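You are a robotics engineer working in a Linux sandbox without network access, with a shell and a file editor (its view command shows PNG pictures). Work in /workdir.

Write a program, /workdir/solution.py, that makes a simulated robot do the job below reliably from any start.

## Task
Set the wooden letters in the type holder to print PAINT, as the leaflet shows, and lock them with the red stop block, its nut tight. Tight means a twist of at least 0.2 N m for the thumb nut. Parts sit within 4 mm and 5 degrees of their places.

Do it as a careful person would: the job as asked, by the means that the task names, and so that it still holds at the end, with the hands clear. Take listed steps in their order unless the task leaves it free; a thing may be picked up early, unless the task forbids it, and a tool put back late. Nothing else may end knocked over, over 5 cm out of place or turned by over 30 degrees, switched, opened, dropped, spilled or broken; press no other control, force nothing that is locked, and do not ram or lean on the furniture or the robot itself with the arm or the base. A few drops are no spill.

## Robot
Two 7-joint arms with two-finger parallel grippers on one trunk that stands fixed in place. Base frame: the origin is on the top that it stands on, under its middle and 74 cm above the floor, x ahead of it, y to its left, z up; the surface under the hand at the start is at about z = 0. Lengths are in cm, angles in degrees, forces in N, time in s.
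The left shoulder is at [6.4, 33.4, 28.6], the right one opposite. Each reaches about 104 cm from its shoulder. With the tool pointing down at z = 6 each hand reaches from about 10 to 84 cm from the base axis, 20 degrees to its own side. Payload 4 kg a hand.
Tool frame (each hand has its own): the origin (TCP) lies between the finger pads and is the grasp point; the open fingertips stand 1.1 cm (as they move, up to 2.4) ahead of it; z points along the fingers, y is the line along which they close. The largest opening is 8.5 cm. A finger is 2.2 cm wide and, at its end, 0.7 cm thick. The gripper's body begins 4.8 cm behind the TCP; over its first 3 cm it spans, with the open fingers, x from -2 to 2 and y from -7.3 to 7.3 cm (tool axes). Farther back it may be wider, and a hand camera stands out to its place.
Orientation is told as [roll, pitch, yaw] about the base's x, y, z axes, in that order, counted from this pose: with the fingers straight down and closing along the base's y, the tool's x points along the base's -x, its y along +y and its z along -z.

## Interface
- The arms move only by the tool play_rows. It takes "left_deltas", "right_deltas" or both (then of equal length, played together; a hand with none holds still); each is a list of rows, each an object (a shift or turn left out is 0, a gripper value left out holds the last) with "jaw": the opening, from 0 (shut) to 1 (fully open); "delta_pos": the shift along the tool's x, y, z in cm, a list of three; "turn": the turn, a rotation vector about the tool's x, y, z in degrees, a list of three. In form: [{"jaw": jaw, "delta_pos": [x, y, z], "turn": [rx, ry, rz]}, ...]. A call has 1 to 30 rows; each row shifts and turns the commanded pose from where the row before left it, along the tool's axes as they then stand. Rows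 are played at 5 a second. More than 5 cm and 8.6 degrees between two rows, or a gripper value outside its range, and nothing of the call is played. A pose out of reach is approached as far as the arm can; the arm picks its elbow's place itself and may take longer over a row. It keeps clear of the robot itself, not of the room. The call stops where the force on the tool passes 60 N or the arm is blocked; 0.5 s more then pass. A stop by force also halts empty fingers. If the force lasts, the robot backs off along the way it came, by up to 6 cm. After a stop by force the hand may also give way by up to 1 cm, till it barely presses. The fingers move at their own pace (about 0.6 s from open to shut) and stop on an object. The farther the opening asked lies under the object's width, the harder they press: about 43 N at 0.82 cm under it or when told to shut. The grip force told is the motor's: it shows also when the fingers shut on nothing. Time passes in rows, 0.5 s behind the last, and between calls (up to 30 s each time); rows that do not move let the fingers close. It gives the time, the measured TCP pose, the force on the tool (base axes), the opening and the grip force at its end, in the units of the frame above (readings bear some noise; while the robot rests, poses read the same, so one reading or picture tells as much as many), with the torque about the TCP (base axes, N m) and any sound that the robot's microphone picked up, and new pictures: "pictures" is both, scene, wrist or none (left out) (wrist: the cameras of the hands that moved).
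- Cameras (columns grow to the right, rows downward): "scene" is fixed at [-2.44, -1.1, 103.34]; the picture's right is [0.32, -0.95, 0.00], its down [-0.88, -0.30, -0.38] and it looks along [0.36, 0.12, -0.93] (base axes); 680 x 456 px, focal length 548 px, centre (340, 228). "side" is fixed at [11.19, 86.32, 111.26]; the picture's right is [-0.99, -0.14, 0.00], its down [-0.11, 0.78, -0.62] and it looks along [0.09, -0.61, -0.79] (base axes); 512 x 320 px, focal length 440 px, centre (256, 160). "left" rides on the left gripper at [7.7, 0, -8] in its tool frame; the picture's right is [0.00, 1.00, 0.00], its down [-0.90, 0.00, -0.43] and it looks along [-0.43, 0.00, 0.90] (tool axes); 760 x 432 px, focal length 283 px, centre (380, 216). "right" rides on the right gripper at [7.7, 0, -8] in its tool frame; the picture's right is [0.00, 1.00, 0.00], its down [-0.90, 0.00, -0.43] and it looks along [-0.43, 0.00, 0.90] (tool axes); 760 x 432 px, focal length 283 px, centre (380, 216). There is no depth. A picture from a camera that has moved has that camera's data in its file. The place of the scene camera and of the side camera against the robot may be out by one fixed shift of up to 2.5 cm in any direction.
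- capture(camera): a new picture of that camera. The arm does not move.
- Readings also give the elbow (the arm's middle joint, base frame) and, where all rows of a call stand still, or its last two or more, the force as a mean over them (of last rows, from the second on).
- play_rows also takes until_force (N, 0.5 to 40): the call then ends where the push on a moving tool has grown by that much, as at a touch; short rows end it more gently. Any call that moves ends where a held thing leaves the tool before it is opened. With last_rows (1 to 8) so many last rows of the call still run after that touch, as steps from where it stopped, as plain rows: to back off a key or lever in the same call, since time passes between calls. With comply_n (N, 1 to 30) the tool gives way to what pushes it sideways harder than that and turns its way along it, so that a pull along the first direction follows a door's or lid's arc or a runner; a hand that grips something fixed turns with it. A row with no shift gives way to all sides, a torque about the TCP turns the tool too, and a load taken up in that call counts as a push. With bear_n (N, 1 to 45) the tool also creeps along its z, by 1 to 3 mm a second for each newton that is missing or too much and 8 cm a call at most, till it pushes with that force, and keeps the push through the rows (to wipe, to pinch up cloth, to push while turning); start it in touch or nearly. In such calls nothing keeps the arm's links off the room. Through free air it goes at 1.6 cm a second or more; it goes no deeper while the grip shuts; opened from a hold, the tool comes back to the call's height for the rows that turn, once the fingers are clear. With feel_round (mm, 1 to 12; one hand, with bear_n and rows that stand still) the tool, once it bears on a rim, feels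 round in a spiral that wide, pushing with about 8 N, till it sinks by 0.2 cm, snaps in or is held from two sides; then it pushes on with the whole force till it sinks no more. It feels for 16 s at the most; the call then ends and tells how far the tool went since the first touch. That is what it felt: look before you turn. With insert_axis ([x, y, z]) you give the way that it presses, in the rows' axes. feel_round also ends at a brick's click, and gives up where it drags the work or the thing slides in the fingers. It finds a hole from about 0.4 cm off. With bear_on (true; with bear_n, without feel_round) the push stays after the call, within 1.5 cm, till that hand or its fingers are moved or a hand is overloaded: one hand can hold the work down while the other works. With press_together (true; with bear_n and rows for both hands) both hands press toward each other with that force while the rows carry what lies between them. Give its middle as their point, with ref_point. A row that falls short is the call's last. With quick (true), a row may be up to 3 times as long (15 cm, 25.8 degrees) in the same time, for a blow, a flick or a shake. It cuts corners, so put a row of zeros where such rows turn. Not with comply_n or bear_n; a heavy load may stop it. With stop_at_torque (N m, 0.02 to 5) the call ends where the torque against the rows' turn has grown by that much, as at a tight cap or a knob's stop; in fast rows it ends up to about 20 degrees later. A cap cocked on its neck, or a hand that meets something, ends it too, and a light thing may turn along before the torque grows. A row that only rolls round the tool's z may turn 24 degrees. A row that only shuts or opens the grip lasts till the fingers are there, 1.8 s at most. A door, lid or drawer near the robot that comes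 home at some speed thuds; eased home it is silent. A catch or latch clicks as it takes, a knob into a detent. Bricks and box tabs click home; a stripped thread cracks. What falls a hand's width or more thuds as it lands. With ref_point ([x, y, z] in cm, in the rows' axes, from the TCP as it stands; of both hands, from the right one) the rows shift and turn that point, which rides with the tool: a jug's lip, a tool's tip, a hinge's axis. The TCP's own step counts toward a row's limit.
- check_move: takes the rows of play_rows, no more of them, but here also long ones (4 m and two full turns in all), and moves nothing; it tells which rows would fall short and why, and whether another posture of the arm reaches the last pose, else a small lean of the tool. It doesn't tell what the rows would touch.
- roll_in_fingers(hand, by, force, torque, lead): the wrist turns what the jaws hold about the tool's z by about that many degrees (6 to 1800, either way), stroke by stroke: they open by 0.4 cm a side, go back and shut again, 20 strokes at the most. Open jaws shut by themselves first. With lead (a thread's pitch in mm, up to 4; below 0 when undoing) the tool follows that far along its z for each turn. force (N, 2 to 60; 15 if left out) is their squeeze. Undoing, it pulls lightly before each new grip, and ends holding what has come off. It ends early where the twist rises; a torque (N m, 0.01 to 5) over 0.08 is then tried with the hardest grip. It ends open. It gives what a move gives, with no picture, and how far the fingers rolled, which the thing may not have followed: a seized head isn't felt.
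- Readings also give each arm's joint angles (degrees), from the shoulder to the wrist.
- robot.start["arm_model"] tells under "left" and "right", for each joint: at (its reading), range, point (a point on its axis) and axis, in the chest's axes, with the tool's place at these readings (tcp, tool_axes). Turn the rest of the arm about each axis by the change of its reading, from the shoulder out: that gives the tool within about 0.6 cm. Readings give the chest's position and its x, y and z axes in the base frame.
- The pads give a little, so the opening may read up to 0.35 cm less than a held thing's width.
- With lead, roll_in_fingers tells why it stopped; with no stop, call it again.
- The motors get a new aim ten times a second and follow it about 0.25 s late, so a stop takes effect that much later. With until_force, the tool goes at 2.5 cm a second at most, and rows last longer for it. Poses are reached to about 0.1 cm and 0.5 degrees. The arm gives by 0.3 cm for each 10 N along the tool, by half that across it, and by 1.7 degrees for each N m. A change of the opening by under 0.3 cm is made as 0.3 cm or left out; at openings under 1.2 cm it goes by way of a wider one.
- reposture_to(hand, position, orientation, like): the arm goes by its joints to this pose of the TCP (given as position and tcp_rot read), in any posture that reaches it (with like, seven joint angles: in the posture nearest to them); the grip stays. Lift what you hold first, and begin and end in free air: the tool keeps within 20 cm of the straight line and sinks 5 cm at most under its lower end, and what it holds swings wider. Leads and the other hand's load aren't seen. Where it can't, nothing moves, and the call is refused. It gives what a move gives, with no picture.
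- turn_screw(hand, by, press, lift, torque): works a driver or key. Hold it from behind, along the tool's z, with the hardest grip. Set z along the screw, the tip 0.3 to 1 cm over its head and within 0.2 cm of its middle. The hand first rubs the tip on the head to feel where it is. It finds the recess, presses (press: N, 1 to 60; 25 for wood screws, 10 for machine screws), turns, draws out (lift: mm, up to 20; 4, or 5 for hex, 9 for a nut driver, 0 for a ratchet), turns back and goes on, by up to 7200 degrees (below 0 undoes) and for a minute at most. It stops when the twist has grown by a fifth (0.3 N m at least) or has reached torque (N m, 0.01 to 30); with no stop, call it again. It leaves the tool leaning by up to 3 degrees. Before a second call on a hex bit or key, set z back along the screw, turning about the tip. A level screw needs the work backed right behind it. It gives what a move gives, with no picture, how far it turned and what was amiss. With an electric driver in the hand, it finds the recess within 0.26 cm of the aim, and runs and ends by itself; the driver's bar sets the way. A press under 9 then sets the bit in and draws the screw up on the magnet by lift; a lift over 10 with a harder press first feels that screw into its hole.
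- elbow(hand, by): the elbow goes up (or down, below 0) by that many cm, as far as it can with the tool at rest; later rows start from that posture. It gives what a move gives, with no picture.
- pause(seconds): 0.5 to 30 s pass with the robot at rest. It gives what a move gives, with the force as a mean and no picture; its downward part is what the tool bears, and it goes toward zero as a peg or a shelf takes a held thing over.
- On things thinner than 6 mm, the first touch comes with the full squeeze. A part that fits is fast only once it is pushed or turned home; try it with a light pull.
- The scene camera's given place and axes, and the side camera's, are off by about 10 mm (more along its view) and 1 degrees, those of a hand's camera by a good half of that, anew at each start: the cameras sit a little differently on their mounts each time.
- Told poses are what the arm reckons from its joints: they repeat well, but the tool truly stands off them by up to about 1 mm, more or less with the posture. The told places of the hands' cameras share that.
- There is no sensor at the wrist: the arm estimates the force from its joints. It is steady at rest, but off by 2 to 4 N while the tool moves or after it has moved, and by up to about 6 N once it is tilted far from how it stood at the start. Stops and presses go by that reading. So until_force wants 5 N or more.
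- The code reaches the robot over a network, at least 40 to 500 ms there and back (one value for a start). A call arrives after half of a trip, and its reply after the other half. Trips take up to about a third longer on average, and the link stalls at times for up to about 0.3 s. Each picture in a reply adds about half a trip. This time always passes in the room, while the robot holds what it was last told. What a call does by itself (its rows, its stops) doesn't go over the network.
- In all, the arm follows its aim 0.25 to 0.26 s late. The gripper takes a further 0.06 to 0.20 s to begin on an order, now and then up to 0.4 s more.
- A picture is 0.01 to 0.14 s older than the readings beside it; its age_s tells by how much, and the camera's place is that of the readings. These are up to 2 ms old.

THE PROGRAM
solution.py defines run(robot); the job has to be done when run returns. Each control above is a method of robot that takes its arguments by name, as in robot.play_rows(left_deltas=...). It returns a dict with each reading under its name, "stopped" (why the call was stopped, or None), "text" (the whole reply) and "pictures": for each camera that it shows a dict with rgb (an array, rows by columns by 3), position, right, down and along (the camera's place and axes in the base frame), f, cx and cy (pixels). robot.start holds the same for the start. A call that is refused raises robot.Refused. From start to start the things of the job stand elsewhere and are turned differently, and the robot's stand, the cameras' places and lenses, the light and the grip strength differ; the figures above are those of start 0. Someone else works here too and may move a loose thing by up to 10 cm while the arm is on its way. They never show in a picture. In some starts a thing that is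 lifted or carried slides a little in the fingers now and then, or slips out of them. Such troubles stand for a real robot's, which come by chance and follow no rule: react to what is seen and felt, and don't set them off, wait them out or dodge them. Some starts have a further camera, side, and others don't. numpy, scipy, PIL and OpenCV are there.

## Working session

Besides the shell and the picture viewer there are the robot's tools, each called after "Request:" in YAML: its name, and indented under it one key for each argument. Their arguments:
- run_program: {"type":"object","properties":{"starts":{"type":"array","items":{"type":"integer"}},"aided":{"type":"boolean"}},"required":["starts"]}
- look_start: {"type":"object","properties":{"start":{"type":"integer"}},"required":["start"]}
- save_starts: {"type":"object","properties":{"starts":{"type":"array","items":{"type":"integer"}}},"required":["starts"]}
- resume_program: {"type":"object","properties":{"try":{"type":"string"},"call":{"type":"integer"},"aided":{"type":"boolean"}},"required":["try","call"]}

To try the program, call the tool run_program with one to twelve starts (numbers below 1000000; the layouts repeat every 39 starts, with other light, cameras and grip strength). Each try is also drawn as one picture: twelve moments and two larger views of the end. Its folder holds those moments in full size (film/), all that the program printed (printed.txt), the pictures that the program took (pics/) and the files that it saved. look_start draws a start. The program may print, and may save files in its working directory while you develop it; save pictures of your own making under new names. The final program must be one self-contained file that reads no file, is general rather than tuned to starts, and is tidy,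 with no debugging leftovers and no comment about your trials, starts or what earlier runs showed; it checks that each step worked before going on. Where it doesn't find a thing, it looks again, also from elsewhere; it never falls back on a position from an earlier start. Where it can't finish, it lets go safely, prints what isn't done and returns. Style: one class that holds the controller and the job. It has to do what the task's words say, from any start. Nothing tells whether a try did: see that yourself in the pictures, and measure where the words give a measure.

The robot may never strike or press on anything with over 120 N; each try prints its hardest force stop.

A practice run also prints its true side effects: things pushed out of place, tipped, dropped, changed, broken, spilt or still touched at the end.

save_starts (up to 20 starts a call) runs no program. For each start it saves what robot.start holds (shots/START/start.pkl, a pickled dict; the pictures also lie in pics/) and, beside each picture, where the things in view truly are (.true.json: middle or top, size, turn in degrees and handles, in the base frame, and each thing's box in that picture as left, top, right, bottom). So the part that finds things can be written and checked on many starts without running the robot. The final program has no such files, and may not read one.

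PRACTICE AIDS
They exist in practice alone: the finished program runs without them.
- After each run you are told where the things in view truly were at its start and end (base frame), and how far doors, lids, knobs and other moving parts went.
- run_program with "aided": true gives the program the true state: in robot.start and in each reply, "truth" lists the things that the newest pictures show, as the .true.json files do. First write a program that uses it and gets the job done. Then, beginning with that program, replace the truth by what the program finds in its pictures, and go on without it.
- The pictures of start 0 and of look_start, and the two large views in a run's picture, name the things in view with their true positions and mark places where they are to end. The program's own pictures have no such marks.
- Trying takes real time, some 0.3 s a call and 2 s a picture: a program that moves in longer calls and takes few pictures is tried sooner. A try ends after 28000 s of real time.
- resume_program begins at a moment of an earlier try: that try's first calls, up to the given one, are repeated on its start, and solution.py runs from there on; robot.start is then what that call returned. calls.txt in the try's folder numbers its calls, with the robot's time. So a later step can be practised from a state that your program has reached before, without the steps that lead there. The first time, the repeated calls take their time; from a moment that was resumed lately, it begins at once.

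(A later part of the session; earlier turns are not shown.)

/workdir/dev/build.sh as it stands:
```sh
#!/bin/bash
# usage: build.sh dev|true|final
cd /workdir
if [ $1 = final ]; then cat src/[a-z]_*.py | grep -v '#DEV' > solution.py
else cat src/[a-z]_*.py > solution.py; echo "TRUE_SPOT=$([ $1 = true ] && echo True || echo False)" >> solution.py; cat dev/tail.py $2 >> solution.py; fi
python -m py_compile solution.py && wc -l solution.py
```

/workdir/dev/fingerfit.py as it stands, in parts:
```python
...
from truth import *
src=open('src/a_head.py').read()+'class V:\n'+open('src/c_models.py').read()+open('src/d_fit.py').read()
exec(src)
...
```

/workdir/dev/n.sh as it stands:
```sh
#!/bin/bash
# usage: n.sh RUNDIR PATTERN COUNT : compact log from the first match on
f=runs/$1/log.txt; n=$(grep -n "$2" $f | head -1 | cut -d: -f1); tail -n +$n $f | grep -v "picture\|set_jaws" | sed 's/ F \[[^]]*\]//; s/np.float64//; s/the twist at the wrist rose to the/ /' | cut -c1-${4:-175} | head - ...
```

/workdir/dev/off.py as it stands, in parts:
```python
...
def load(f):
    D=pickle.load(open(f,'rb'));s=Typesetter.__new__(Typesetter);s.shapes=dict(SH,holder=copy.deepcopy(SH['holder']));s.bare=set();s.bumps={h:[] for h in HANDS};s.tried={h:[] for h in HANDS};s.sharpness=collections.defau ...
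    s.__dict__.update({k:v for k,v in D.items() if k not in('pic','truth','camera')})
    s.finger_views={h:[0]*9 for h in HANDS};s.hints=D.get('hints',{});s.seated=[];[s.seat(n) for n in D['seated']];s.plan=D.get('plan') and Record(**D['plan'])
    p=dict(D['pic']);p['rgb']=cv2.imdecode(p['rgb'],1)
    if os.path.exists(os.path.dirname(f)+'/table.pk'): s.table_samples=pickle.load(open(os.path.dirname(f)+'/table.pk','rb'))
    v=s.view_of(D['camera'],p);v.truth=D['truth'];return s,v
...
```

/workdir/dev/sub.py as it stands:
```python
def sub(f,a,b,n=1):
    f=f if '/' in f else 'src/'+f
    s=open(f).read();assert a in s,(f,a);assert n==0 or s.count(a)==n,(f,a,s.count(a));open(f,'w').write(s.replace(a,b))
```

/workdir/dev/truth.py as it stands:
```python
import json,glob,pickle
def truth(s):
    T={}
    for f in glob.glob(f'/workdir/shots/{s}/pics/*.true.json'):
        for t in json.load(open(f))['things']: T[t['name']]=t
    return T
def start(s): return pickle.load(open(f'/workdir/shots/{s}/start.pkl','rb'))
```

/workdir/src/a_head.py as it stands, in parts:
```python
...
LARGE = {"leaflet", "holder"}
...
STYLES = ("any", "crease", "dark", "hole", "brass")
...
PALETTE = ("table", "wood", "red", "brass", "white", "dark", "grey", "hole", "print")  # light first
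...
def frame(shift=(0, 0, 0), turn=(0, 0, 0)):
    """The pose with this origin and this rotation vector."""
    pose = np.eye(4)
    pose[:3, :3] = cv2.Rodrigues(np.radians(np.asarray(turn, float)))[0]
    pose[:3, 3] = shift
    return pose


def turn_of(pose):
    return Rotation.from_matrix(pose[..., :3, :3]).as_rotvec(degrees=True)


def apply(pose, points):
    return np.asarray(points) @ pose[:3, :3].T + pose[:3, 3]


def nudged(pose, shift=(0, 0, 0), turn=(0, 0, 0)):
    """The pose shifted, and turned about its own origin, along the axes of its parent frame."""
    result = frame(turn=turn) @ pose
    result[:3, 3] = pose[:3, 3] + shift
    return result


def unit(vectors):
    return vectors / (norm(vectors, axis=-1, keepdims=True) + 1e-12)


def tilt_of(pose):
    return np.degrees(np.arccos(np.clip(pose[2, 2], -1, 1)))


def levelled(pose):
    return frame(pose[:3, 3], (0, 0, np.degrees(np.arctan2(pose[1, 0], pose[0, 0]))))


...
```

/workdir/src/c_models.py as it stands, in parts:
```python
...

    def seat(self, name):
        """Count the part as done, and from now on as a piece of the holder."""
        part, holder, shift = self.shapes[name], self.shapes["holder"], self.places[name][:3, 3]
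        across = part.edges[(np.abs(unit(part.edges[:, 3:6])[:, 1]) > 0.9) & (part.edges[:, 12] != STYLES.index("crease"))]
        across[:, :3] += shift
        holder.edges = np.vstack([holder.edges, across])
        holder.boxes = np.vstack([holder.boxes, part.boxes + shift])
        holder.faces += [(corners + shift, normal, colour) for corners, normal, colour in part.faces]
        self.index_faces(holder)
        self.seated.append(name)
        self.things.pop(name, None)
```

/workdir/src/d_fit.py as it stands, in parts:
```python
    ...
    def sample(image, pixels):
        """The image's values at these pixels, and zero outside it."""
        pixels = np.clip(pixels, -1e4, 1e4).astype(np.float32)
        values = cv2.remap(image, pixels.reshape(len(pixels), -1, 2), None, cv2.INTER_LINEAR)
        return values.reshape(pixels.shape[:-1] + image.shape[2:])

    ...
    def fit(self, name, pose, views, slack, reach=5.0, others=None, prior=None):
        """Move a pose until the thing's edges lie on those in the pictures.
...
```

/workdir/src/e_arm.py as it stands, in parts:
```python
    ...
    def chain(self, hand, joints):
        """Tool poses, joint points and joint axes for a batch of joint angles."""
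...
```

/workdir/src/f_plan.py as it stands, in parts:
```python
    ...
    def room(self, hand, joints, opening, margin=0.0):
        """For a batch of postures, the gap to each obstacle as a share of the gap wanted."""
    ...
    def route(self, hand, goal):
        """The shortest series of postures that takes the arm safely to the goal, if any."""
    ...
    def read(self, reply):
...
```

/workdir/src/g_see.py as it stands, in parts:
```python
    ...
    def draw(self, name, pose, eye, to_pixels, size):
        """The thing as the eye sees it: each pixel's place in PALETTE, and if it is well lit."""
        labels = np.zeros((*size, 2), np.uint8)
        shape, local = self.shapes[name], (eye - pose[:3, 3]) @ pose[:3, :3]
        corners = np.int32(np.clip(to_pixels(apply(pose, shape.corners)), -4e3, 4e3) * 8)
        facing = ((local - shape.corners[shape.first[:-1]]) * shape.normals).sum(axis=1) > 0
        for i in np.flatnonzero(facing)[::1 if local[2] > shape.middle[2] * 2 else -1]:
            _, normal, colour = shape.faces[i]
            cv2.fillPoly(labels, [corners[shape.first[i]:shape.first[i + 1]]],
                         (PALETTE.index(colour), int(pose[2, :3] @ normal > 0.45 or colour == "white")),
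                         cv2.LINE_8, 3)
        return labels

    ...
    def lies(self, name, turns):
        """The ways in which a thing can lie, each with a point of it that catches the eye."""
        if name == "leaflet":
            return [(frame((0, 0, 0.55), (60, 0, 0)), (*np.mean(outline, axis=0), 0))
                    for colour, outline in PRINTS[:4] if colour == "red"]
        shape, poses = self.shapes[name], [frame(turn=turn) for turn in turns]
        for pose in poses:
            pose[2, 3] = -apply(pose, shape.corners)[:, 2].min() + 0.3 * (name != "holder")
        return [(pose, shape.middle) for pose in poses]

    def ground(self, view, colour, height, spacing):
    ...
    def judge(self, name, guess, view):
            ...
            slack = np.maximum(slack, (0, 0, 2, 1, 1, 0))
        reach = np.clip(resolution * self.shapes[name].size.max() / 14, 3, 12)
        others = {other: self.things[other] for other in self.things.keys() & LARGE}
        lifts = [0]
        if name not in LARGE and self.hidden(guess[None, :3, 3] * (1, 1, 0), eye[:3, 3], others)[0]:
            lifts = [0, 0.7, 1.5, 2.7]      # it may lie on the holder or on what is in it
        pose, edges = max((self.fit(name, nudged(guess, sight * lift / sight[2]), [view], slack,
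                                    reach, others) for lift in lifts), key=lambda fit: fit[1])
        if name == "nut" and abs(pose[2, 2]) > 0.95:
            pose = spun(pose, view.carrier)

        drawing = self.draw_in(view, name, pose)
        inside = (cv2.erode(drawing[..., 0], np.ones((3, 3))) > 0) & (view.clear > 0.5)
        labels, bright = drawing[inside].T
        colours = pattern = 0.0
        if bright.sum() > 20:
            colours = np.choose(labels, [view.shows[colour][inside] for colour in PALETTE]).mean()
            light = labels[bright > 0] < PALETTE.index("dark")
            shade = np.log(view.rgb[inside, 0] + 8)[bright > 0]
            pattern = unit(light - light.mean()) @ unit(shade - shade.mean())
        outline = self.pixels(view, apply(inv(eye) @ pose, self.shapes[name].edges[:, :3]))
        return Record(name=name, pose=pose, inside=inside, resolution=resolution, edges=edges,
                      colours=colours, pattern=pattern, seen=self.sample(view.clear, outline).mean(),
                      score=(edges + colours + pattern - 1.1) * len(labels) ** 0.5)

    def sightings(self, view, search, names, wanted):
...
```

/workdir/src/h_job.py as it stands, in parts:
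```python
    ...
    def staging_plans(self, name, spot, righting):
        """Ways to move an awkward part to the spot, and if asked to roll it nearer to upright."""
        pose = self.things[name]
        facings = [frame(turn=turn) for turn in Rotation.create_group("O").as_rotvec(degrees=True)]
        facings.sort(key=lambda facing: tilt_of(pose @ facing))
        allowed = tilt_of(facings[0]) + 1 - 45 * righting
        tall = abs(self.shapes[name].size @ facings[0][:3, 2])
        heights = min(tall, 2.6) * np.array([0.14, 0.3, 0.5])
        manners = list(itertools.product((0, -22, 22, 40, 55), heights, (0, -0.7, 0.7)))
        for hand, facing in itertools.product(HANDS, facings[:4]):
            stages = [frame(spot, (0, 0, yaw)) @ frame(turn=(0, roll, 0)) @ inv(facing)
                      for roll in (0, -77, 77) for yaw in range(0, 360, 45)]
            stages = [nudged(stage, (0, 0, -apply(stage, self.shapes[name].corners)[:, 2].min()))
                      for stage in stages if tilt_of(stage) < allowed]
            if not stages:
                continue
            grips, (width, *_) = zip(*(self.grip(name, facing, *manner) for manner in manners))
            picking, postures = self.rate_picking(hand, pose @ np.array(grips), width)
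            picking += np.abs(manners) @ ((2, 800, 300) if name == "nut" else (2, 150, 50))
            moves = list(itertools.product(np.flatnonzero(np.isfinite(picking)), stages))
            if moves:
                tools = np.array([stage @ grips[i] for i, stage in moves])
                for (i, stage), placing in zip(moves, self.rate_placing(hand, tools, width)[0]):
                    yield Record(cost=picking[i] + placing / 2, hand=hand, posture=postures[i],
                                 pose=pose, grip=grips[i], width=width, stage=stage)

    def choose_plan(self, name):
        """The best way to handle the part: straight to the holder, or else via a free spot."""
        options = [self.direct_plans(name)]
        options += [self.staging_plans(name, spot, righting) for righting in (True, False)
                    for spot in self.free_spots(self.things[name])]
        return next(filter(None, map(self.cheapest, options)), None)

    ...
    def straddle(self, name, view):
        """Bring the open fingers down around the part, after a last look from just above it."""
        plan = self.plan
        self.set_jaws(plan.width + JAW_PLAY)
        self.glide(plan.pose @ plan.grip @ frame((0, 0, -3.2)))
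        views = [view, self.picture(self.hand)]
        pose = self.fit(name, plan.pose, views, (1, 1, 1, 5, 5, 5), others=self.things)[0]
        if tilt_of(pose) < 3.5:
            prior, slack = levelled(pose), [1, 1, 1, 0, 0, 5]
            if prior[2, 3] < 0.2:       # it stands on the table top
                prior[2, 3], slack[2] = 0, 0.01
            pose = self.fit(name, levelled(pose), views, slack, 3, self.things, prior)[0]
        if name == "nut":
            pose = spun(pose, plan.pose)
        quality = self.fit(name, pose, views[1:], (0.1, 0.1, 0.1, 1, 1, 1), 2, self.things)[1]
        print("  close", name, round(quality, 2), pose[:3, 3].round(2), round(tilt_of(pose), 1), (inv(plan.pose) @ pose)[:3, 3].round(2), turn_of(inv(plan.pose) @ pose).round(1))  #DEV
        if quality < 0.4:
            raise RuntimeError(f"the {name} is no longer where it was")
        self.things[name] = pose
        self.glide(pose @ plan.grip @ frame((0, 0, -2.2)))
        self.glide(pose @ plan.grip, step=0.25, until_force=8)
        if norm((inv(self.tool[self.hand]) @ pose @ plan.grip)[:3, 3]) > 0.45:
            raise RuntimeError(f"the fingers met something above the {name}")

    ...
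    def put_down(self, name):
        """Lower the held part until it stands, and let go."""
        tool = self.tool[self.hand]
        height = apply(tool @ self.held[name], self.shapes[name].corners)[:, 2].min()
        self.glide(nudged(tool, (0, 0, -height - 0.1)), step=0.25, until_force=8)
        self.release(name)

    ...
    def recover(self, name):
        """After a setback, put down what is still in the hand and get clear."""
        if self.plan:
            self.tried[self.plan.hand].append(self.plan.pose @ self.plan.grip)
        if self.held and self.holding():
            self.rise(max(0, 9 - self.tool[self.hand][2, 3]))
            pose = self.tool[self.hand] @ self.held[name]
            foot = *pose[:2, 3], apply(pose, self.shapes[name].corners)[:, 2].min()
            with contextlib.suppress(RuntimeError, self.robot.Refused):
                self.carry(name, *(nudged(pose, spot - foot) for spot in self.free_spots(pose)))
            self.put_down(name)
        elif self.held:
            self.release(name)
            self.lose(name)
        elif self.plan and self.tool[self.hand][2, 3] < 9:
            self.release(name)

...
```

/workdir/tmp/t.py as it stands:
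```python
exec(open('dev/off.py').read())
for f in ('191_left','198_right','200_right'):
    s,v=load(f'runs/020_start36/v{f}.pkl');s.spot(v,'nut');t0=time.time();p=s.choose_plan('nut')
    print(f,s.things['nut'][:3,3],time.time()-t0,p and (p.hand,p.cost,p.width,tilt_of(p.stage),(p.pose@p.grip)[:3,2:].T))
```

```bash
cd /workdir && cat > tmp/e.py <<'E'
exec(open('dev/sub.py').read())
sub('c_models.py','''    def seat(self, name):''','''    def lowest(self, name, pose):
        """How high the thing's lowest corner is."""
        return apply(pose, self.shapes[name].corners)[:, 2].min()

    def seat(self, name):''')
sub('c_models.py','''        across = part.edges[(np.abs(unit(part.edges[:, 3:6])[:, 1]) > 0.9) & (part.edges[:, 12] != STYLES.index("crease"))]
''','''        across = part.edges[(np.abs(unit(part.edges[:, 3:6])[:, 1]) > 0.9)
                            & (part.edges[:, 12] != STYLES.index("crease"))]
''')
sub('c_models.py','''[(corners + shift, normal, colour) for corners, normal, colour in part.faces]''','''[(corners + shift, *rest) for corners, *rest in part.faces]''')
sub('g_see.py','''        shape, poses = self.shapes[name], [frame(turn=turn) for turn in turns]
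        for pose in poses:
            pose[2, 3] = -apply(pose, shape.corners)[:, 2].min() + 0.3 * (name != "holder")
        return [(pose, shape.middle) for pose in poses]
''','''        poses = [frame(turn=turn) for turn in turns]
        for pose in poses:
            pose[2, 3] = 0.3 * (name != "holder") - self.lowest(name, pose)
        return [(pose, self.shapes[name].middle) for pose in poses]
''')
sub('g_see.py','''        if name == "nut" and abs(pose[2, 2]) > 0.95:
''','''        if name not in LARGE:
            pose = nudged(pose, sight * max(0, -self.lowest(name, pose)) / sight[2])
        if name == "nut" and abs(pose[2, 2]) > 0.95:
''')
sub('g_see.py','''            cv2.fillPoly(labels, [corners[shape.first[i]:shape.first[i + 1]]],
                         (PALETTE.index(colour), int(pose[2, :3] @ normal > 0.45 or colour == "white")),
                         cv2.LINE_8, 3)
''','''            lit = pose[2, :3] @ normal > 0.45 or colour == "white"
            cv2.fillPoly(labels, [corners[shape.first[i]:shape.first[i + 1]]],
                         (PALETTE.index(colour), int(lit)), cv2.LINE_8, 3)
''')
sub('g_see.py','''        return Record(name=name, pose=pose, inside=inside, resolution=resolution, edges=edges,
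                      colours=colours, pattern=pattern, seen=self.sample(view.clear, outline).mean(),
                      score=(edges + colours + pattern - 1.1) * len(labels) ** 0.5)
''','''        return Record(name=name, pose=pose, inside=inside, resolution=resolution,
                      seen=self.sample(view.clear, outline).mean(), edges=edges, colours=colours,
                      pattern=pattern, score=(edges + colours + pattern - 1.1) * len(labels) ** 0.5)
''')
sub('h_job.py','''        if tilt_of(pose) < 3.5:
            prior, slack = levelled(pose), [1, 1, 1, 0, 0, 5]
            if prior[2, 3] < 0.2:       # it stands on the table top
                prior[2, 3], slack[2] = 0, 0.01
            pose = self.fit(name, levelled(pose), views, slack, 3, self.things, prior)[0]
''','''        if tilt_of(pose) < 3.5:
            pose, slack[3:5] = levelled(pose), 0
        prior, height = pose, self.lowest(name, pose)
        if height < 0.2:        # it stands on the table top
            prior, slack[2] = nudged(pose, (0, 0, -height)), 0.01
        pose = self.fit(name, pose, views, slack, 3, self.things, prior)[0]
''')
sub('h_job.py','''        pose = self.fit(name, plan.pose, views, (1, 1, 1, 5, 5, 5), others=self.things)[0]
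''','''        slack = np.array([1.0, 1, 1, 5, 5, 5])
        pose = self.fit(name, plan.pose, views, slack, others=self.things)[0]
''')
sub('h_job.py','-apply(stage, self.shapes[name].corners)[:, 2].min()','-self.lowest(name, stage)')
sub('h_job.py','apply(tool @ self.held[name], self.shapes[name].corners)[:, 2].min()','self.lowest(name, tool @ self.held[name])')
sub('h_job.py','apply(pose, self.shapes[name].corners)[:, 2].min()','self.lowest(name, pose)')
E
python tmp/e.py; python tmp/t.py; python dev/nut.py; cat dev/drop.py; cat dev/want.py
```

```text
191_left [ 33.03 -19.18   1.33] 18.130416870117188 ('left', np.float64(1081.2370719851353), np.float64(1.3999999999999992), np.float64(90.0), array([[ -0.02,  -0.01,  -1.  ],
       [ 32.74, -20.1 ,   2.79]]))
198_right [ 33.24 -19.52   1.32] 18.366434574127197 ('right', np.float64(873.8379478147132), np.float64(1.400000000000001), np.float64(90.0), array([[ -0.26,   0.6 ,  -0.76],
       [ 32.92, -20.6 ,   2.88]]))
200_right [ 33.2  -19.47   1.25] 17.41547465324402 ('right', np.float64(1171.5480152190926), np.float64(1.400000000000001), np.float64(90.0), array([[ -0.06,   0.01,  -1.  ],
       [ 32.95, -20.41,   2.71]]))
28 mean [-0.01 -0.    0.04] sd [0.12 0.08 0.1 ] max [0.22 0.24 0.32]
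[-0.08  0.03  0.14  0.32 -0.03 -0.09  0.05 -0.06  0.03  0.08  0.14  0.02  0.14 -0.01 -0.1  -0.11  0.06 -0.05 -0.05 -0.02  0.08  0.06  0.07  0.06  0.09  0.2  -0.08  0.13]

# ======== drop injection (dev only): lets go of each part once, at a random moment
_get=Wrap.__getattr__
def _drop(s,k):
    f=_get(s,k)
    def g(**a):
        d=s.__dict__.get('d')
        if d and d.held and k!='capture' and d.holding() and d.tool[d.hand][2,3]>5.3:
            n=next(iter(d.held));h=d.hand
            if n not in s.dropped:
                s.count[n]=s.count.get(n,s.rng.choice([1,2,3,3,3,4,4]))-1
                if s.count[n]<0 or ('until_force' in a):
                    s.dropped.add(n);print('  DROP',n,d.tool[h][:3,3])
                    e=s.rng.normal(size=6)*[.5,.4,0,4,4,4];e[2]=-.8;e[3:]*=min(1,8/norm(e[3:]))
                    o=_get(s,'play_rows')(**{h+'_deltas':[{'delta_pos':e[:3].tolist(),'turn':e[3:].tolist()},{},{'jaw':(d.plan.width+1)/OPEN},{},{},{'jaw':(d.plan.width-.8)/OPEN}]})
                    o['stopped']='the held thing left the tool';return o
        return f(**a)
    return g
Wrap.__getattr__=_drop
_init=Dev.__init__
def _i(s,r):
    _init(s,r);r.d=s;r.dropped=set();r.count={};r.rng=np.random.default_rng(int(np.asarray(r.start['pictures']['scene']['rgb']).sum()))
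Dev.__init__=_i
# re-run spot on the views in which a part was wanted; usage: want.py [-n N] runs...   (collects cases into cases/)
exec(open('dev/off.py').read())
import re,shutil,multiprocessing as mp
def collect(r):
    L=open(r+'/log.txt').read().split('\n');cnt=collections.Counter()
    for a,b in zip(L,L[1:]):
        m=re.match(r'  spot (\w+)',b)
        if not m or m[1] in('None','leaflet') or a[0]!='#' or a.split()[-1] not in HANDS: continue
        f=f"{r}/v{int(a.split()[0][1:]):03d}_{a.split()[-1]}.pkl";n=m[1]
        D=pickle.load(open(f,'rb'));t=[t for t in D['truth'] or [] if TN.get(t['name'])==n]
        if not t: continue
        t=t[0];e=np.array(D['pic']['position']);d=norm(e-t['centre']);key=(n,*np.round(t['centre']),round(t['tilt']/5),d<24)
        if d>33 or cnt[key]>=2 or np.dot(unit(t['centre']-e),D['pic']['along'])<.93: continue
        cnt[key]+=1;shutil.copy(f,f"cases/{r[5:].replace('_start','s')}_{a.split()[0][1:]}_{n}.pkl")
def job(f):
    n=f[:-4].split('_')[-1];s,v=load(f);s.things.pop(n,None);t=[t for t in v.truth if TN.get(t['name'])==n][0];t0=time.process_time();s.spot(v,n);dt=time.process_time()-t0
    def err(r):
        y=np.degrees(np.arctan2(r.pose[1,0],r.pose[0,0]))-t['yaw'];m=SYMMETRY.get(n,360);c=apply(r.pose,SH[n].corners);c=(c.min(0)+c.max(0))/2
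        tl=tilt_of(r.pose);dt=abs(tl-t['tilt']) if n!='stop' else min(abs(tl-t['tilt']),abs(180-tl-t['tilt']))
        return norm(c-t['centre']),dt,abs((y+m/2)%m-m/2)*(n!='nut' and t['tilt']<50)
    good=lambda r:(np.array(err(r))<(.7,12,12)).all()
    R=[r for r in v.log if r.name==n];T=[r for r in R if r.taken];r=(T or [r for r in R if good(r)] or sorted(R,key=lambda r:err(r)[0]) or [None])[0]
    st='ok' if T and good(r) else 'WRONG' if T else 'rej' if r and good(r) else 'miss'
    P=tposes([t],180)[n];im=overlay(s,v,[(n,r.pose)] if r else [],z=3,others={k:s.things[k] for k in s.things.keys()&LARGE if k!=n});e=s.eye(v);c=s.pixels(v,apply(inv(e),t['centre']))*3;h=int(3*v.f/norm(e[:3,3]-t['centre'])*(2.4 if n=='nut' else 4.6))
    im=cv2.resize(cv2.getRectSubPix(im,(2*h,2*h),tuple(map(float,c))),(190,190),interpolation=cv2.INTER_AREA)
    return st,im,f"{f[6:-4]} {st}\nt{t['tilt']:.0f} z{t['centre'][2]}"+('\n'*11+f"d{err(r)[0]:.1f} t{tilt_of(r.pose):.0f} s{r.seen:.2f}\ne{r.edges:.2f} c{r.colours:.2f} p{r.pattern:.2f}" if r else ''),dt
if __name__=='__main__':
    os.makedirs('cases',exist_ok=True);F=[]
    for a in sys.argv[1:]:
        if a.startswith('runs'): collect(a)
        else: F.append(a)
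    with mp.Pool(2) as p: R=p.map(job,F or sorted(glob.glob('cases/*.pkl')),1)
    print(collections.Counter(r[0] for r in R),'dt',np.mean([r[3] for r in R]),max(r[3] for r in R));B=[r for r in R if r[0]!='ok' or os.environ.get('ALL')][:40]
    if B: sheet([r[1] for r in B],8,labels=[r[2] for r in B])
```

```bash
cd /workdir && dev/build.sh dev
```

```text
1499 solution.py
```

Request:
run_program:
  starts: [36,38,27,21,31,28]
  aided: true

```text
start 36: the program ran to its end; ended at 624 s after 210 calls; force stops 0; side effects: none; picture: runs/021_start36/film.png
truly, at the start (base frame, cm): type holder middle [33.1, -6.6, 1.7], turned -90.0 degrees; letter t block middle [27.4, 27.9, 1.8], turned 45.0 degrees; letter n block middle [54.8, 22.4, 1.2], turned 101.0 degrees; letter i block middle [46.9, 20.9, 1.2], turned -152.0 degrees; letter a block middle [20.3, 3.3, 1.2], turned -96.0 degrees; letter p block middle [41.6, -5.5, 1.2], turned 178.0 degrees; stop block middle [20.6, -16.1, 0.9], turned -124.0 degrees; thumb nut middle [44.6, -14.7, 0.7], turned 24.0 degrees; poster type leaflet middle [60.1, -5.4, 13.3], turned -92.0 degrees; letter e block middle [39.4, 23.1, 1.8], turned -93.0 degrees; letter board middle [35.0, 21.5, 0.3], turned -90.0 degrees; letter l block middle [30.5, 18.9, 1.8], turned -92.0 degrees; stop block board middle [33.9, -33.8, 0.3], turned -68.0 degrees
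truly, at the end (base frame, cm): type holder middle [33.2, -6.3, 1.7], turned -90.0 degrees; letter t block middle [33.2, 3.0, 2.1], turned -90.0 degrees; letter n block middle [33.1, -0.5, 2.1], turned 90.0 degrees; letter i block middle [33.2, -3.1, 2.1], turned 90.0 degrees; letter a block middle [33.2, -5.9, 2.1], turned -90.0 degrees; letter p block middle [33.2, -9.5, 2.1], turned -90.0 degrees; stop block middle [33.2, -14.1, 1.8], turned -90.0 degrees; thumb nut middle [33.1, -15.1, 3.4], turned 38.0 degrees; purple painting shirt middle [37.0, 64.1, 0.6], its own corners (two of the hem, then the upper outer ends) [[20.3, 41.0, 0.8], [53.6, 41.0, 0.3], [62.1, 75.5, 0.3], [11.8, 75.5, 0.8]], the middle of its top edge [37.0, 84.4, 0.6], 100% lying open; orange painting shirt middle [33.0, 64.1, 0.2], its own corners (two of the hem, then the upper outer ends) [[16.3, 41.0, 0.2], [49.6, 41.0, 0.2], [58.2, 75.6, 0.2], [7.7, 75.6, 0.3]], the middle of its top edge [33.0, 84.4, 0.2], 100% lying open; stop block board middle [33.9, -33.8, 0.3], turned -68.0 degrees; letter e block middle [39.4, 23.1, 1.8], turned -93.0 degrees; pink rag middle [25.9, -79.7, 1.8], its own corners [[25.6, -83.3, 0.1], [30.3, -71.7, 0.3], [28.6, -74.4, 2.5], [19.4, -90.8, 0.1]], 29% lying open; letter board middle [35.0, 21.5, 0.3], turned -90.0 degrees
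N is no longer where it was | A doesn't go into the channel | PAINT is set and locked. cpu 124

start 38: the program ran to its end; ended at 584 s after 187 calls; force stops 0; side effects: none; picture: runs/021_start38/film.png
truly, at the start (base frame, cm): type holder middle [35.0, -6.5, 1.7], turned -90.0 degrees; letter t block middle [43.7, 29.4, 1.8], turned -32.0 degrees; letter n block middle [28.8, 34.6, 1.6], turned -30.0 degrees; letter i block middle [25.8, -6.8, 1.2], turned -50.0 degrees; letter a block middle [22.4, 5.1, 1.2], turned 173.0 degrees; letter p block middle [37.5, 12.6, 1.8], turned 90.0 degrees; stop block middle [42.3, -29.0, 0.9], turned -121.0 degrees; thumb nut middle [44.7, -17.2, 0.7], turned 167.0 degrees; letter e block middle [39.4, 23.1, 1.8], turned -93.0 degrees; poster type leaflet middle [60.4, -7.4, 13.3], turned -91.0 degrees; letter board middle [35.0, 21.5, 0.3], turned -90.0 degrees; letter l block middle [30.5, 18.9, 1.8], turned -92.0 degrees; stop block board middle [32.7, -33.2, 0.3], turned -84.0 degrees
truly, at the end (base frame, cm): type holder middle [34.8, -6.8, 1.7], turned -91.0 degrees; letter t block middle [34.9, 2.5, 2.1], turned -91.0 degrees; letter n block middle [34.8, -1.1, 2.1], turned -91.0 degrees; letter i block middle [34.8, -3.7, 2.1], turned -91.0 degrees; letter a block middle [34.8, -6.4, 2.1], turned -91.0 degrees; letter p block middle [34.8, -10.0, 2.1], turned -91.0 degrees; stop block middle [34.7, -14.6, 1.8], turned -91.0 degrees; thumb nut middle [34.7, -15.6, 3.4], turned -150.0 degrees; purple painting shirt middle [37.0, 64.1, 0.6], its own corners (two of the hem, then the upper outer ends) [[20.3, 41.0, 0.8], [53.6, 41.0, 0.3], [62.2, 75.5, 0.3], [11.8, 75.5, 0.8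]], the middle of its top edge [37.0, 84.4, 0.6], 100% lying open; orange painting shirt middle [33.0, 64.1, 0.2], its own corners (two of the hem, then the upper outer ends) [[16.3, 41.0, 0.2], [49.7, 41.0, 0.2], [58.2, 75.6, 0.2], [7.8, 75.6, 0.3]], the middle of its top edge [33.0, 84.4, 0.2], 100% lying open; stop block board middle [32.7, -33.2, 0.3], turned -84.0 degrees; letter e block middle [39.4, 23.1, 1.8], turned -93.0 degrees; pink rag middle [25.9, -79.7, 1.8], its own corners [[25.5, -83.4, 0.1], [30.3, -71.7, 0.3], [28.6, -74.4, 2.5], [19.4, -90.8, 0.1]], 29% lying open; letter board middle [35.0, 21.5, 0.3], turned -90.0 degrees
T isn't properly in the fingers | A is no longer where it was | PAINT is set and locked. cpu 88

start 27: the program ran to its end; ended at 855 s after 287 calls; force stops 0; side effects: none; picture: runs/021_start27/film.png
truly, at the start (base frame, cm): type holder middle [28.1, -4.9, 1.7], turned -88.0 degrees; letter t block middle [18.2, 11.5, 1.5], turned 127.0 degrees; letter n block middle [46.6, 28.6, 1.2], turned 67.0 degrees; letter i block middle [24.0, 36.1, 0.8], turned 121.0 degrees; letter a block middle [15.8, -9.6, 1.2], turned 144.0 degrees; letter p block middle [37.2, 9.3, 1.8], turned -153.0 degrees; stop block middle [25.8, -24.9, 1.3], turned 178.0 degrees; thumb nut middle [18.9, -21.5, 0.7], turned -28.0 degrees; poster type leaflet middle [55.0, -4.5, 13.3], turned -94.0 degrees; letter e block middle [35.0, 22.5, 1.8], turned -98.0 degrees; letter board middle [30.4, 21.3, 0.3], turned -95.0 degrees; letter l block middle [25.8, 19.0, 1.8], turned -97.0 degrees; stop block board middle [32.1, -31.9, 0.3], turned -85.0 degrees
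truly, at the end (base frame, cm): type holder middle [28.1, -4.9, 1.7], turned -88.0 degrees; letter t block middle [27.8, 4.4, 2.1], turned -88.0 degrees; letter n block middle [27.9, 0.8, 2.1], turned 92.0 degrees; letter i block middle [28.0, -1.8, 2.1], turned -88.0 degrees; letter a block middle [28.1, -4.5, 2.1], turned -88.0 degrees; letter p block middle [28.3, -8.1, 2.1], turned -88.0 degrees; stop block middle [28.4, -12.7, 1.8], turned -88.0 degrees; thumb nut middle [28.5, -13.7, 3.4], turned 3.0 degrees; purple painting shirt middle [32.0, 64.1, 0.6], its own corners (two of the hem, then the upper outer ends) [[15.3, 41.0, 0.8], [48.6, 41.0, 0.3], [57.1, 75.5, 0.3], [6.8, 75.5, 0.8]], the middle of its top edge [32.0, 84.4, 0.6], 100% lying open; orange painting shirt middle [28.0, 64.1, 0.2], its own corners (two of the hem, then the upper outer ends) [[11.3, 41.0, 0.2], [44.6, 41.0, 0.2], [53.2, 75.6, 0.2], [2.7, 75.6, 0.3]], the middle of its top edge [28.0, 84.4, 0.2], 100% lying open; stop block board middle [32.1, -31.9, 0.3], turned -85.0 degrees; letter e block middle [35.0, 22.5, 1.8], turned -98.0 degrees; letter board middle [30.4, 21.3, 0.3], turned -95.0 degrees
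Setback: stopped (left hand): the held thing left the tool;  | stop isn't properly in the fingers | stop isn't properly in the fingers | nut isn't properly in the fingers | Setback: stopped (left hand): the held thing left the tool;  | PAINT is set and locked. cpu 160

start 21: the program ran to its end; ended at 305 s after 142 calls; force stops 0; side effects: pressed on leaflet shelf with the arm or base; picture: runs/021_start21/film.png
truly, at the start (base frame, cm): type holder middle [50.3, 27.2, 1.7], turned -132.0 degrees; letter t block middle [76.0, 52.7, 1.8], turned 179.0 degrees; letter n block middle [42.7, 42.5, 1.2], turned -130.0 degrees; letter i block middle [85.3, 53.6, 1.2], turned 97.0 degrees; letter a block middle [55.0, 69.4, 1.2], turned -39.0 degrees; letter p block middle [64.2, 37.5, 1.8], turned 96.0 degrees; stop block middle [21.8, 31.6, 0.9], turned -91.0 degrees; thumb nut middle [31.8, 34.5, 0.7], turned -71.0 degrees; letter l block middle [63.2, 48.4, 1.8], turned -137.0 degrees; letter board middle [68.2, 47.0, 0.3], turned -135.0 degrees; letter e block middle [72.5, 45.0, 1.8], turned -138.0 degrees; stop block board middle [31.3, 10.7, 0.3], turned -156.0 degrees
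truly, at the end (base frame, cm): type holder middle [50.3, 27.2, 1.7], turned -132.0 degrees; letter t block middle [56.6, 34.1, 2.1], turned -132.0 degrees; letter n block middle [54.2, 31.4, 2.1], turned -132.0 degrees; letter i block middle [52.4, 29.6, 2.1], turned 48.0 degrees; letter a block middle [50.6, 27.5, 2.1], turned -132.0 degrees; letter p block middle [48.2, 24.8, 2.1], turned -132.0 degrees; stop block middle [21.8, 31.6, 0.9], turned -91.0 degrees; thumb nut middle [31.8, 34.5, 0.7], turned -71.0 degrees; letter l block middle [63.2, 48.4, 1.8], turned -137.0 degrees
ocked (upper ar | Setback: stopped (right hand): the arm was blocked (forearm  | Setback: stopped (right hand): the arm was blocked (forearm  | Setback: there is no free way for the right arm | Setback: there is no free way for the right arm | Setback: there is no free way for the right arm | Setback: there is no free way for the right arm | Setback: there is no free way for the right arm | Setback: there is no free way for the right arm | Setback: there is no free way for the right arm | Setback: there is no free way for the right arm | Not done: stop, nut not in place, the type isn't locked. cpu 121

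start 31: the program ran to its end; ended at 570 s after 173 calls; force stops 0; side effects: none; picture: runs/021_start31/film.png
truly, at the start (base frame, cm): type holder middle [33.2, -5.5, 1.7], turned -87.0 degrees; letter t block middle [41.8, 2.2, 1.2], turned 6.0 degrees; letter n block middle [17.2, 22.1, 1.2], turned -137.0 degrees; letter i block middle [51.9, 23.0, 1.2], turned -134.0 degrees; letter a block middle [32.7, 25.0, 1.8], turned -88.0 degrees; letter p block middle [57.3, 29.3, 1.2], turned -96.0 degrees; stop block middle [40.3, -33.0, 1.4], turned -36.0 degrees; thumb nut middle [17.0, -14.0, 0.7], turned 178.0 degrees; letter e block middle [39.4, 23.1, 1.8], turned -93.0 degrees; letter l block middle [30.5, 18.9, 1.8], turned -92.0 degrees; letter board middle [35.0, 21.5, 0.3], turned -90.0 degrees; poster type leaflet middle [58.5, -8.5, 13.3], turned -88.0 degrees; stop block board middle [34.7, -33.9, 0.3], turned -84.0 degrees
truly, at the end (base frame, cm): type holder middle [33.1, -5.5, 1.7], turned -87.0 degrees; letter t block middle [32.7, 3.8, 2.1], turned -87.0 degrees; letter n block middle [32.9, 0.2, 2.1], turned -87.0 degrees; letter i block middle [33.0, -2.4, 2.1], turned -87.0 degrees; letter a block middle [33.1, -5.1, 2.1], turned -87.0 degrees; letter p block middle [33.3, -8.7, 2.1], turned -87.0 degrees; stop block middle [33.6, -13.3, 1.8], turned -87.0 degrees; thumb nut middle [33.6, -14.3, 3.4], turned -164.0 degrees; purple painting shirt middle [37.0, 64.1, 0.6], its own corners (two of the hem, then the upper outer ends) [[20.3, 41.0, 0.8], [53.6, 41.0, 0.3], [62.1, 75.5, 0.3], [11.8, 75.5, 0.8]], the middle of its top edge [37.0, 84.4, 0.6], 100% lying open; orange painting shirt middle [33.0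, 64.1, 0.2], its own corners (two of the hem, then the upper outer ends) [[16.3, 41.0, 0.2], [49.6, 41.0, 0.2], [58.2, 75.6, 0.2], [7.7, 75.6, 0.3]], the middle of its top edge [33.0, 84.4, 0.2], 100% lying open; stop block board middle [34.7, -33.9, 0.3], turned -84.0 degrees; letter e block middle [39.4, 23.1, 1.8], turned -93.0 degrees; pink rag middle [25.9, -79.7, 1.8], its own corners [[25.6, -83.3, 0.1], [30.3, -71.7, 0.3], [28.6, -74.4, 2.5], [19.4, -90.8, 0.1]], 29% lying open; letter board middle [35.0, 21.5, 0.3], turned -90.0 degrees
PAINT is set and locked. cpu 78

start 28: the program ran to its end; ended at 541 s after 186 calls; force stops 0; side effects: none; picture: runs/021_start28/film.png
truly, at the start (base frame, cm): type holder middle [24.7, -1.9, 1.7], turned -85.0 degrees; letter t block middle [33.9, 5.5, 1.2], turned 162.0 degrees; letter n block middle [48.5, 26.5, 1.2], turned 13.0 degrees; letter i block middle [22.7, 32.0, 1.8], turned -60.0 degrees; letter a block middle [26.4, 16.2, 1.8], turned -81.0 degrees; letter p block middle [38.7, 27.0, 1.2], turned 105.0 degrees; stop block middle [36.2, -32.2, 0.9], turned 33.0 degrees; thumb nut middle [34.5, -14.3, 0.7], turned -127.0 degrees; poster type leaflet middle [48.6, -0.6, 13.3], turned -90.0 degrees; letter e block middle [29.2, 27.3, 1.8], turned -95.0 degrees; letter board middle [24.7, 25.9, 0.3], turned -92.0 degrees; letter l block middle [20.2, 23.4, 1.8], turned -94.0 degrees; stop block board middle [23.8, -27.6, 0.3], turned -74.0 degrees
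truly, at the end (base frame, cm): type holder middle [24.6, -1.9, 1.7], turned -85.0 degrees; letter t block middle [23.8, 7.4, 2.1], turned -85.0 degrees; letter n block middle [24.1, 3.9, 2.1], turned -85.0 degrees; letter i block middle [24.3, 1.3, 2.1], turned -85.0 degrees; letter a block middle [24.6, -1.5, 2.1], turned -85.0 degrees; letter p block middle [25.0, -5.0, 2.1], turned -85.0 degrees; stop block middle [25.3, -9.6, 1.8], turned -85.0 degrees; thumb nut middle [25.4, -10.6, 3.4], turned -142.0 degrees; purple painting shirt middle [27.0, 69.1, 0.6], its own corners (two of the hem, then the upper outer ends) [[10.3, 46.0, 0.8], [43.6, 46.0, 0.3], [52.2, 80.5, 0.3], [1.8, 80.5, 0.8]], the middle of its top edge [27.0, 89.4, 0.6], 100% lying open; orange painting shirt middle [23.0, 69.1, 0.2], its own corners (two of the hem, then the upper outer ends) [[6.3, 46.0, 0.2], [39.7, 46.0, 0.2], [48.2, 80.6, 0.2], [-2.2, 80.6, 0.3]], the middle of its top edge [23.0, 89.4, 0.2], 100% lying open; letter e block middle [29.2, 27.3, 1.8], turned -95.0 degrees; stop block board middle [23.8, -27.6, 0.3], turned -74.0 degrees; letter board middle [24.7, 25.9, 0.3], turned -92.0 degrees; pink rag middle [15.9, -74.7, 1.8], its own corners [[15.5, -78.4, 0.1], [20.3, -66.7, 0.3], [18.6, -69.4, 2.5], [9.4, -85.8, 0.1]], 29% lying open
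PAINT is set and locked. cpu 92
```

```bash
cd /workdir; head -22 runs/021_start21/log.txt | grep -v picture | sed 's/ F \[[^]]*\]//' | cut -c1-170; dev/n.sh 021_start21 "plan stop" 24 260
```

```text
  spot None 2.6 s leaflet: stop:2.5 A:2.0 T:2.0 I:37.1 nut:2.5 missed ['holder', 'N', 'P', 'L', 'E']
  spot None 2.2 s  missed ['holder', 'T', 'N', 'I', 'A', 'P', 'stop', 'nut', 'L', 'E']
  spot None 2.7 s holder:0.1 N:0.0 A:0.1 E:0.3 T:0.5 L:0.3 I:0.4 missed ['P', 'stop', 'nut']
  spot None 3.6 s stop:0.8 nut:0.6 missed ['holder', 'T', 'N', 'I', 'A', 'P', 'L', 'E']
#1 survey/rise/glide l 13.5 [45.22, 61.54, 33.04] [0.0, 0.0, 0.0] w 8.53  
  spot None 2.6 s leaflet: holder:0.1 N:0.0 A:0.2 P:0.4 E:0.3 T:0.3 L:0.3 I:0.4 nut:0.1 missed ['stop']
#3 survey/rise/glide r 18.4 [36.34, -25.67, 33.02] [0.1, -0.1, 0.0] w 8.53  
  spot None 2.8 s leaflet: holder:0.4 missed ['T', 'N', 'I', 'A', 'P', 'stop', 'nut', 'L', 'E']
#5 choose_rest/travel/swing l 29.5 [37.21, 50.97, 33.04] [-0.1, -0.1, -150.1] w 8.53 [-32, 7, -2, 94, 0, 78, 0] 
  spot None 3.1 s leaflet: stop:2.5 I:81.5 nut:2.5 missed ['holder', 'T', 'N', 'A', 'P', 'L']
#7 look_at/travel/swing l 36.1 [47.43, 27.37, 29.77] [-0.1, 25.2, -179.9] w 8.53 [-2, 0, -13, 114, 8, 41, -16] 
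  spot None 3.7 s leaflet: holder:0.2 N:0.2 A:0.2 P:0.2 E:0.3 T:0.3 L:0.2 nut:0.2 missed ['I', 'stop']
  plan T 0.5 s ('left', 722, np.float64(4.8), False)
#9 approach/travel/swing l 44.4 [74.01, 52.51, 12.24] [-0.3, 14.0, 179.7] w 8.53 [-19, 54, -2, 56, -3, 56, 20] 
  spot T 1.7 s T:0.1 L:0.2 E:0.2 I:0.2 missed ['holder', 'N', 'A', 'P', 'stop', 'nut', 'leaflet']
  plan T 0.4 s ('left', 592, np.float64(4.8), False)
#11 straddle/set_jaws l 48.2 [74.0, 52.49, 12.25] [-0.3, 14.0, 179.7] w 5.72  
  plan stop 0.7 s ('right', 856, (4.800000000000001), False)
#136 travel/travel/swing l 281.3 [37.16, 51.01, 33.03] [0.2, 0.1, -149.8] w 5.69 [-26, 7, 4, 95, -1, 78, 1] 
#137 approach/travel/swing r 285.1 [28.06, -16.74, 38.75] [-7.1, -5.5, 90.7] w 8.53 [-42, -23, -47, 102, -22, 87, -93] 
#138 approach/travel/swing r 288.7 [22.08, -10.77, 37.56] [-8.9, 0.8, 179.6] w 8.53 [16, -12, -24, 104, -11, 81, -39] the right forearm leant on something, up to 22 N
#139 approach/travel/swing r 292.7 [21.07, -9.69, 36.9] [-7.8, 1.8, -167.3] w 8.53 [21, -10, -24, 104, -10, 80, -31] the right upper arm leant on something, up to 98 N | hardest press of base, trunk or arm so far: 87 N | stopped (right hand): the arm was block
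Setback: stopped (right hand): the arm was blocked (upper arm on something outside); the commanded pose is now the measured one
  plan stop 0.5 s ('right', 735, (4.800000000000001), False)
#140 approach/travel/swing r 295.8 [24.37, -11.63, 36.09] [-6.7, 1.2, -172.1] w 8.53 [19, -8, -21, 104, -8, 79, -30] the right upper arm leant on something, up to 71 N | hardest press of base, trunk or arm so far: 87 N | stopped (right hand): the arm was block
Setback: stopped (right hand): the arm was blocked (upper arm on something outside); the commanded pose is now the measured one
  plan stop 0.5 s ('right', 756, (4.800000000000001), False)
#141 approach/travel/swing r 297.8 [23.79, -11.91, 38.94] [-6.4, -0.2, -172.0] w 8.53 [18, -8, -20, 99, -8, 86, -31] the right forearm leant on something, up to 57 N | hardest press of base, trunk or arm so far: 87 N | stopped (right hand): the arm was blocked
Setback: stopped (right hand): the arm was blocked (forearm on something outside); the commanded pose is now the measured one
  plan stop 5.6 s ('left', 677, (6.0), [42.0, 36.0, -0.0])
#142 travel/travel/swing r 305.4 [23.55, -13.35, 38.79] [-6.0, -1.8, 179.3] w 8.53 [16, -9, -20, 100, -9, 87, -36] the right forearm leant on something, up to 54 N | hardest press of base, trunk or arm so far: 87 N | stopped (right hand): the arm was blocked (
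Setback: stopped (right hand): the arm was blocked (forearm on something outside); the commanded pose is now the measured one
  plan stop 5.6 s ('left', 827, (6.0), [42.0, 36.0, -0.0])
Setback: there is no free way for the right arm
  plan stop 6.2 s ('left', 859, (5.999999999999999), [42.0, 36.0, -0.0])
Setback: there is no free way for the right arm
  plan stop 5.9 s ('left', 910, (4.8), [42.0, 36.0, -0.0])
Setback: there is no free way for the right arm
  plan stop 6.2 s ('left', 951, (4.800000000000001), [42.0, 36.0, -0.0])
Setback: there is no free way for the right arm
  plan stop 6.1 s ('left', 977, (6.0), [42.0, 36.0, -0.0])
```

View /workdir/runs/021_start21/film.png

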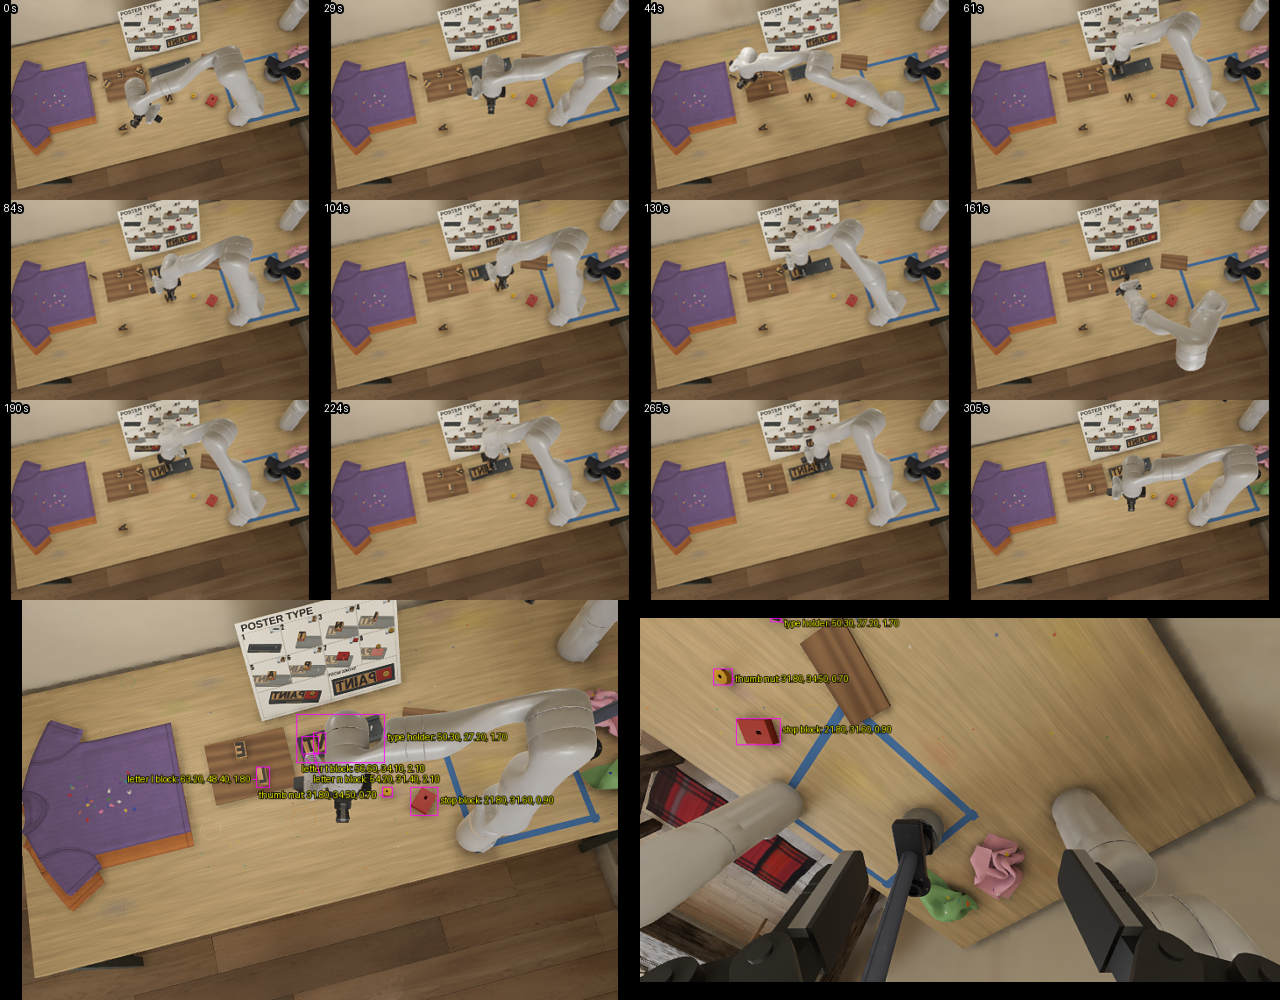

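```bash
cd /workdir && cat > tmp/t.py <<'E'
exec(open('dev/off.py').read())
f=sorted(glob.glob('runs/021_start21/v*_left.pkl'))[-1];s,v=load(f)
Lf=levelled(s.things['leaflet']);print(Lf[:3,3],turn_of(Lf),s.joints['right'],start(21)['right_position'],start(21)['right_elbow'])
for q in [s.joints['right'],[-42,-23,-47,102,-22,87,-93],[16,-12,-24,104,-11,81,-39],[21,-10,-24,104,-10,80,-31],[18,-8,-20,99,-8,86,-31],[16,-9,-20,100,-9,87,-36]]:
    q=np.array([q],float);P=s.chain('right',q)[1][0]
    print(s.room('right',q,8.5,1.)[0,-5:],apply(inv(Lf),P[[1,3,5]]).round(1).tolist())
s.hand='right';s.joints['left']=s.rest['left']
p=s.choose_plan('stop');print(p.hand,p.posture);R=s.route(p.hand,p.posture);print(np.array(R).round())
for a,b in zip(R,R[1:]): print(s.room('right',np.linspace(a,b,15),8.5,1.)[:,-4])
E
python tmp/t.py; grep -h "leant\|blocked" runs/017_start21/log.txt | sed 's/ F \[[^]]*\]//' | cut -c1-200 | head -8
```

```text
[58.35 18.73  0.53] [  -0.    -0.  -132.9] [-101.3  -34.7  -70.   100.2  -32.4   92.6 -146.5] [36.36, -25.7, 24.4] [11.8, -7.0, 61.19]
[0.29 0.72 4.38 4.97 9.87] [[73.8, -3.6, 28.1], [53.2, -16.8, 62.3], [47.5, 14.2, 63.4]]
[ 4.8  -1.07  4.38  4.44 14.68] [[74.1, -3.1, 28.1], [74.5, -20.0, 66.6], [51.3, 1.1, 68.6]]
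[ 6.43 -0.67  4.37  9.03 13.8 ] [[73.8, -2.7, 28.1], [81.5, -7.3, 69.2], [50.4, -3.6, 67.5]]
[ 6.23 -1.07  4.37  9.29 13.2 ] [[73.8, -2.6, 28.1], [80.6, -5.9, 69.5], [49.3, -5.1, 66.8]]
[ 5.56 -1.2   4.37  9.23 14.07] [[73.8, -2.7, 28.1], [79.1, -5.6, 69.7], [48.0, -1.1, 68.9]]
[ 5.37 -1.11  4.37  9.12 14.36] [[73.8, -2.7, 28.1], [79.6, -6.1, 69.6], [48.7, -0.6, 68.7]]
right [76.38 59.45  1.06 43.08 -0.9  77.88 13.77]
[[-101.  -35.  -70.  100.  -32.   93. -146.]
 [  76.    0.    0.  105.    0.   75.   14.]
 [  76.   59.    1.   43.   -1.   78.   14.]]
[ 0.72  0.12 -0.36 -0.74 -1.01 -1.17 -1.23 -1.19 -1.06 -0.84 -1.22 -1.63 -1.71 -1.75 -1.76]
[-1.76 -1.59 -1.17 -0.68 -0.15  0.4   0.97  1.58  2.21  2.87  3.56  4.28  5.02  5.8   6.59]
#135 approach/travel/swing r 369.8 [31.69, -21.01, 38.37] [-1.3, -3.9, 42.0] w 8.53 [-73, -28, -58, 98, -26, 94, -123] the right wrist leant on something, up to 47 N | hardest press of base, trunk or 
Setback: stopped (right hand): the arm was blocked; the commanded pose is now the measured one
#136 approach/travel/swing r 372.1 [31.4, -20.71, 38.34] [-0.6, -3.7, 43.0] w 8.53 [-72, -26, -58, 98, -25, 94, -124] the right wrist leant on something, up to 69 N | hardest press of base, trunk or a
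Setback: stopped (right hand): the arm was blocked (hand on something outside); the commanded pose is now the measured one
#137 approach/travel/swing r 374.8 [30.94, -20.41, 38.3] [-0.1, -4.2, 46.0] w 8.53 [-69, -26, -57, 98, -25, 93, -122] the right wrist leant on something, up to 60 N | hardest press of base, trunk or a
Setback: stopped (right hand): the arm was blocked (hand on something outside); the commanded pose is now the measured one
#138 approach/travel/swing r 376.8 [30.35, -20.19, 38.26] [1.0, -3.9, 47.4] w 8.53 [-67, -24, -57, 99, -24, 93, -123] the right wrist leant on something, up to 81 N | hardest press of base, trunk or a
Setback: stopped (right hand): the arm was blocked (hand on something outside); the commanded pose is now the measured one
```

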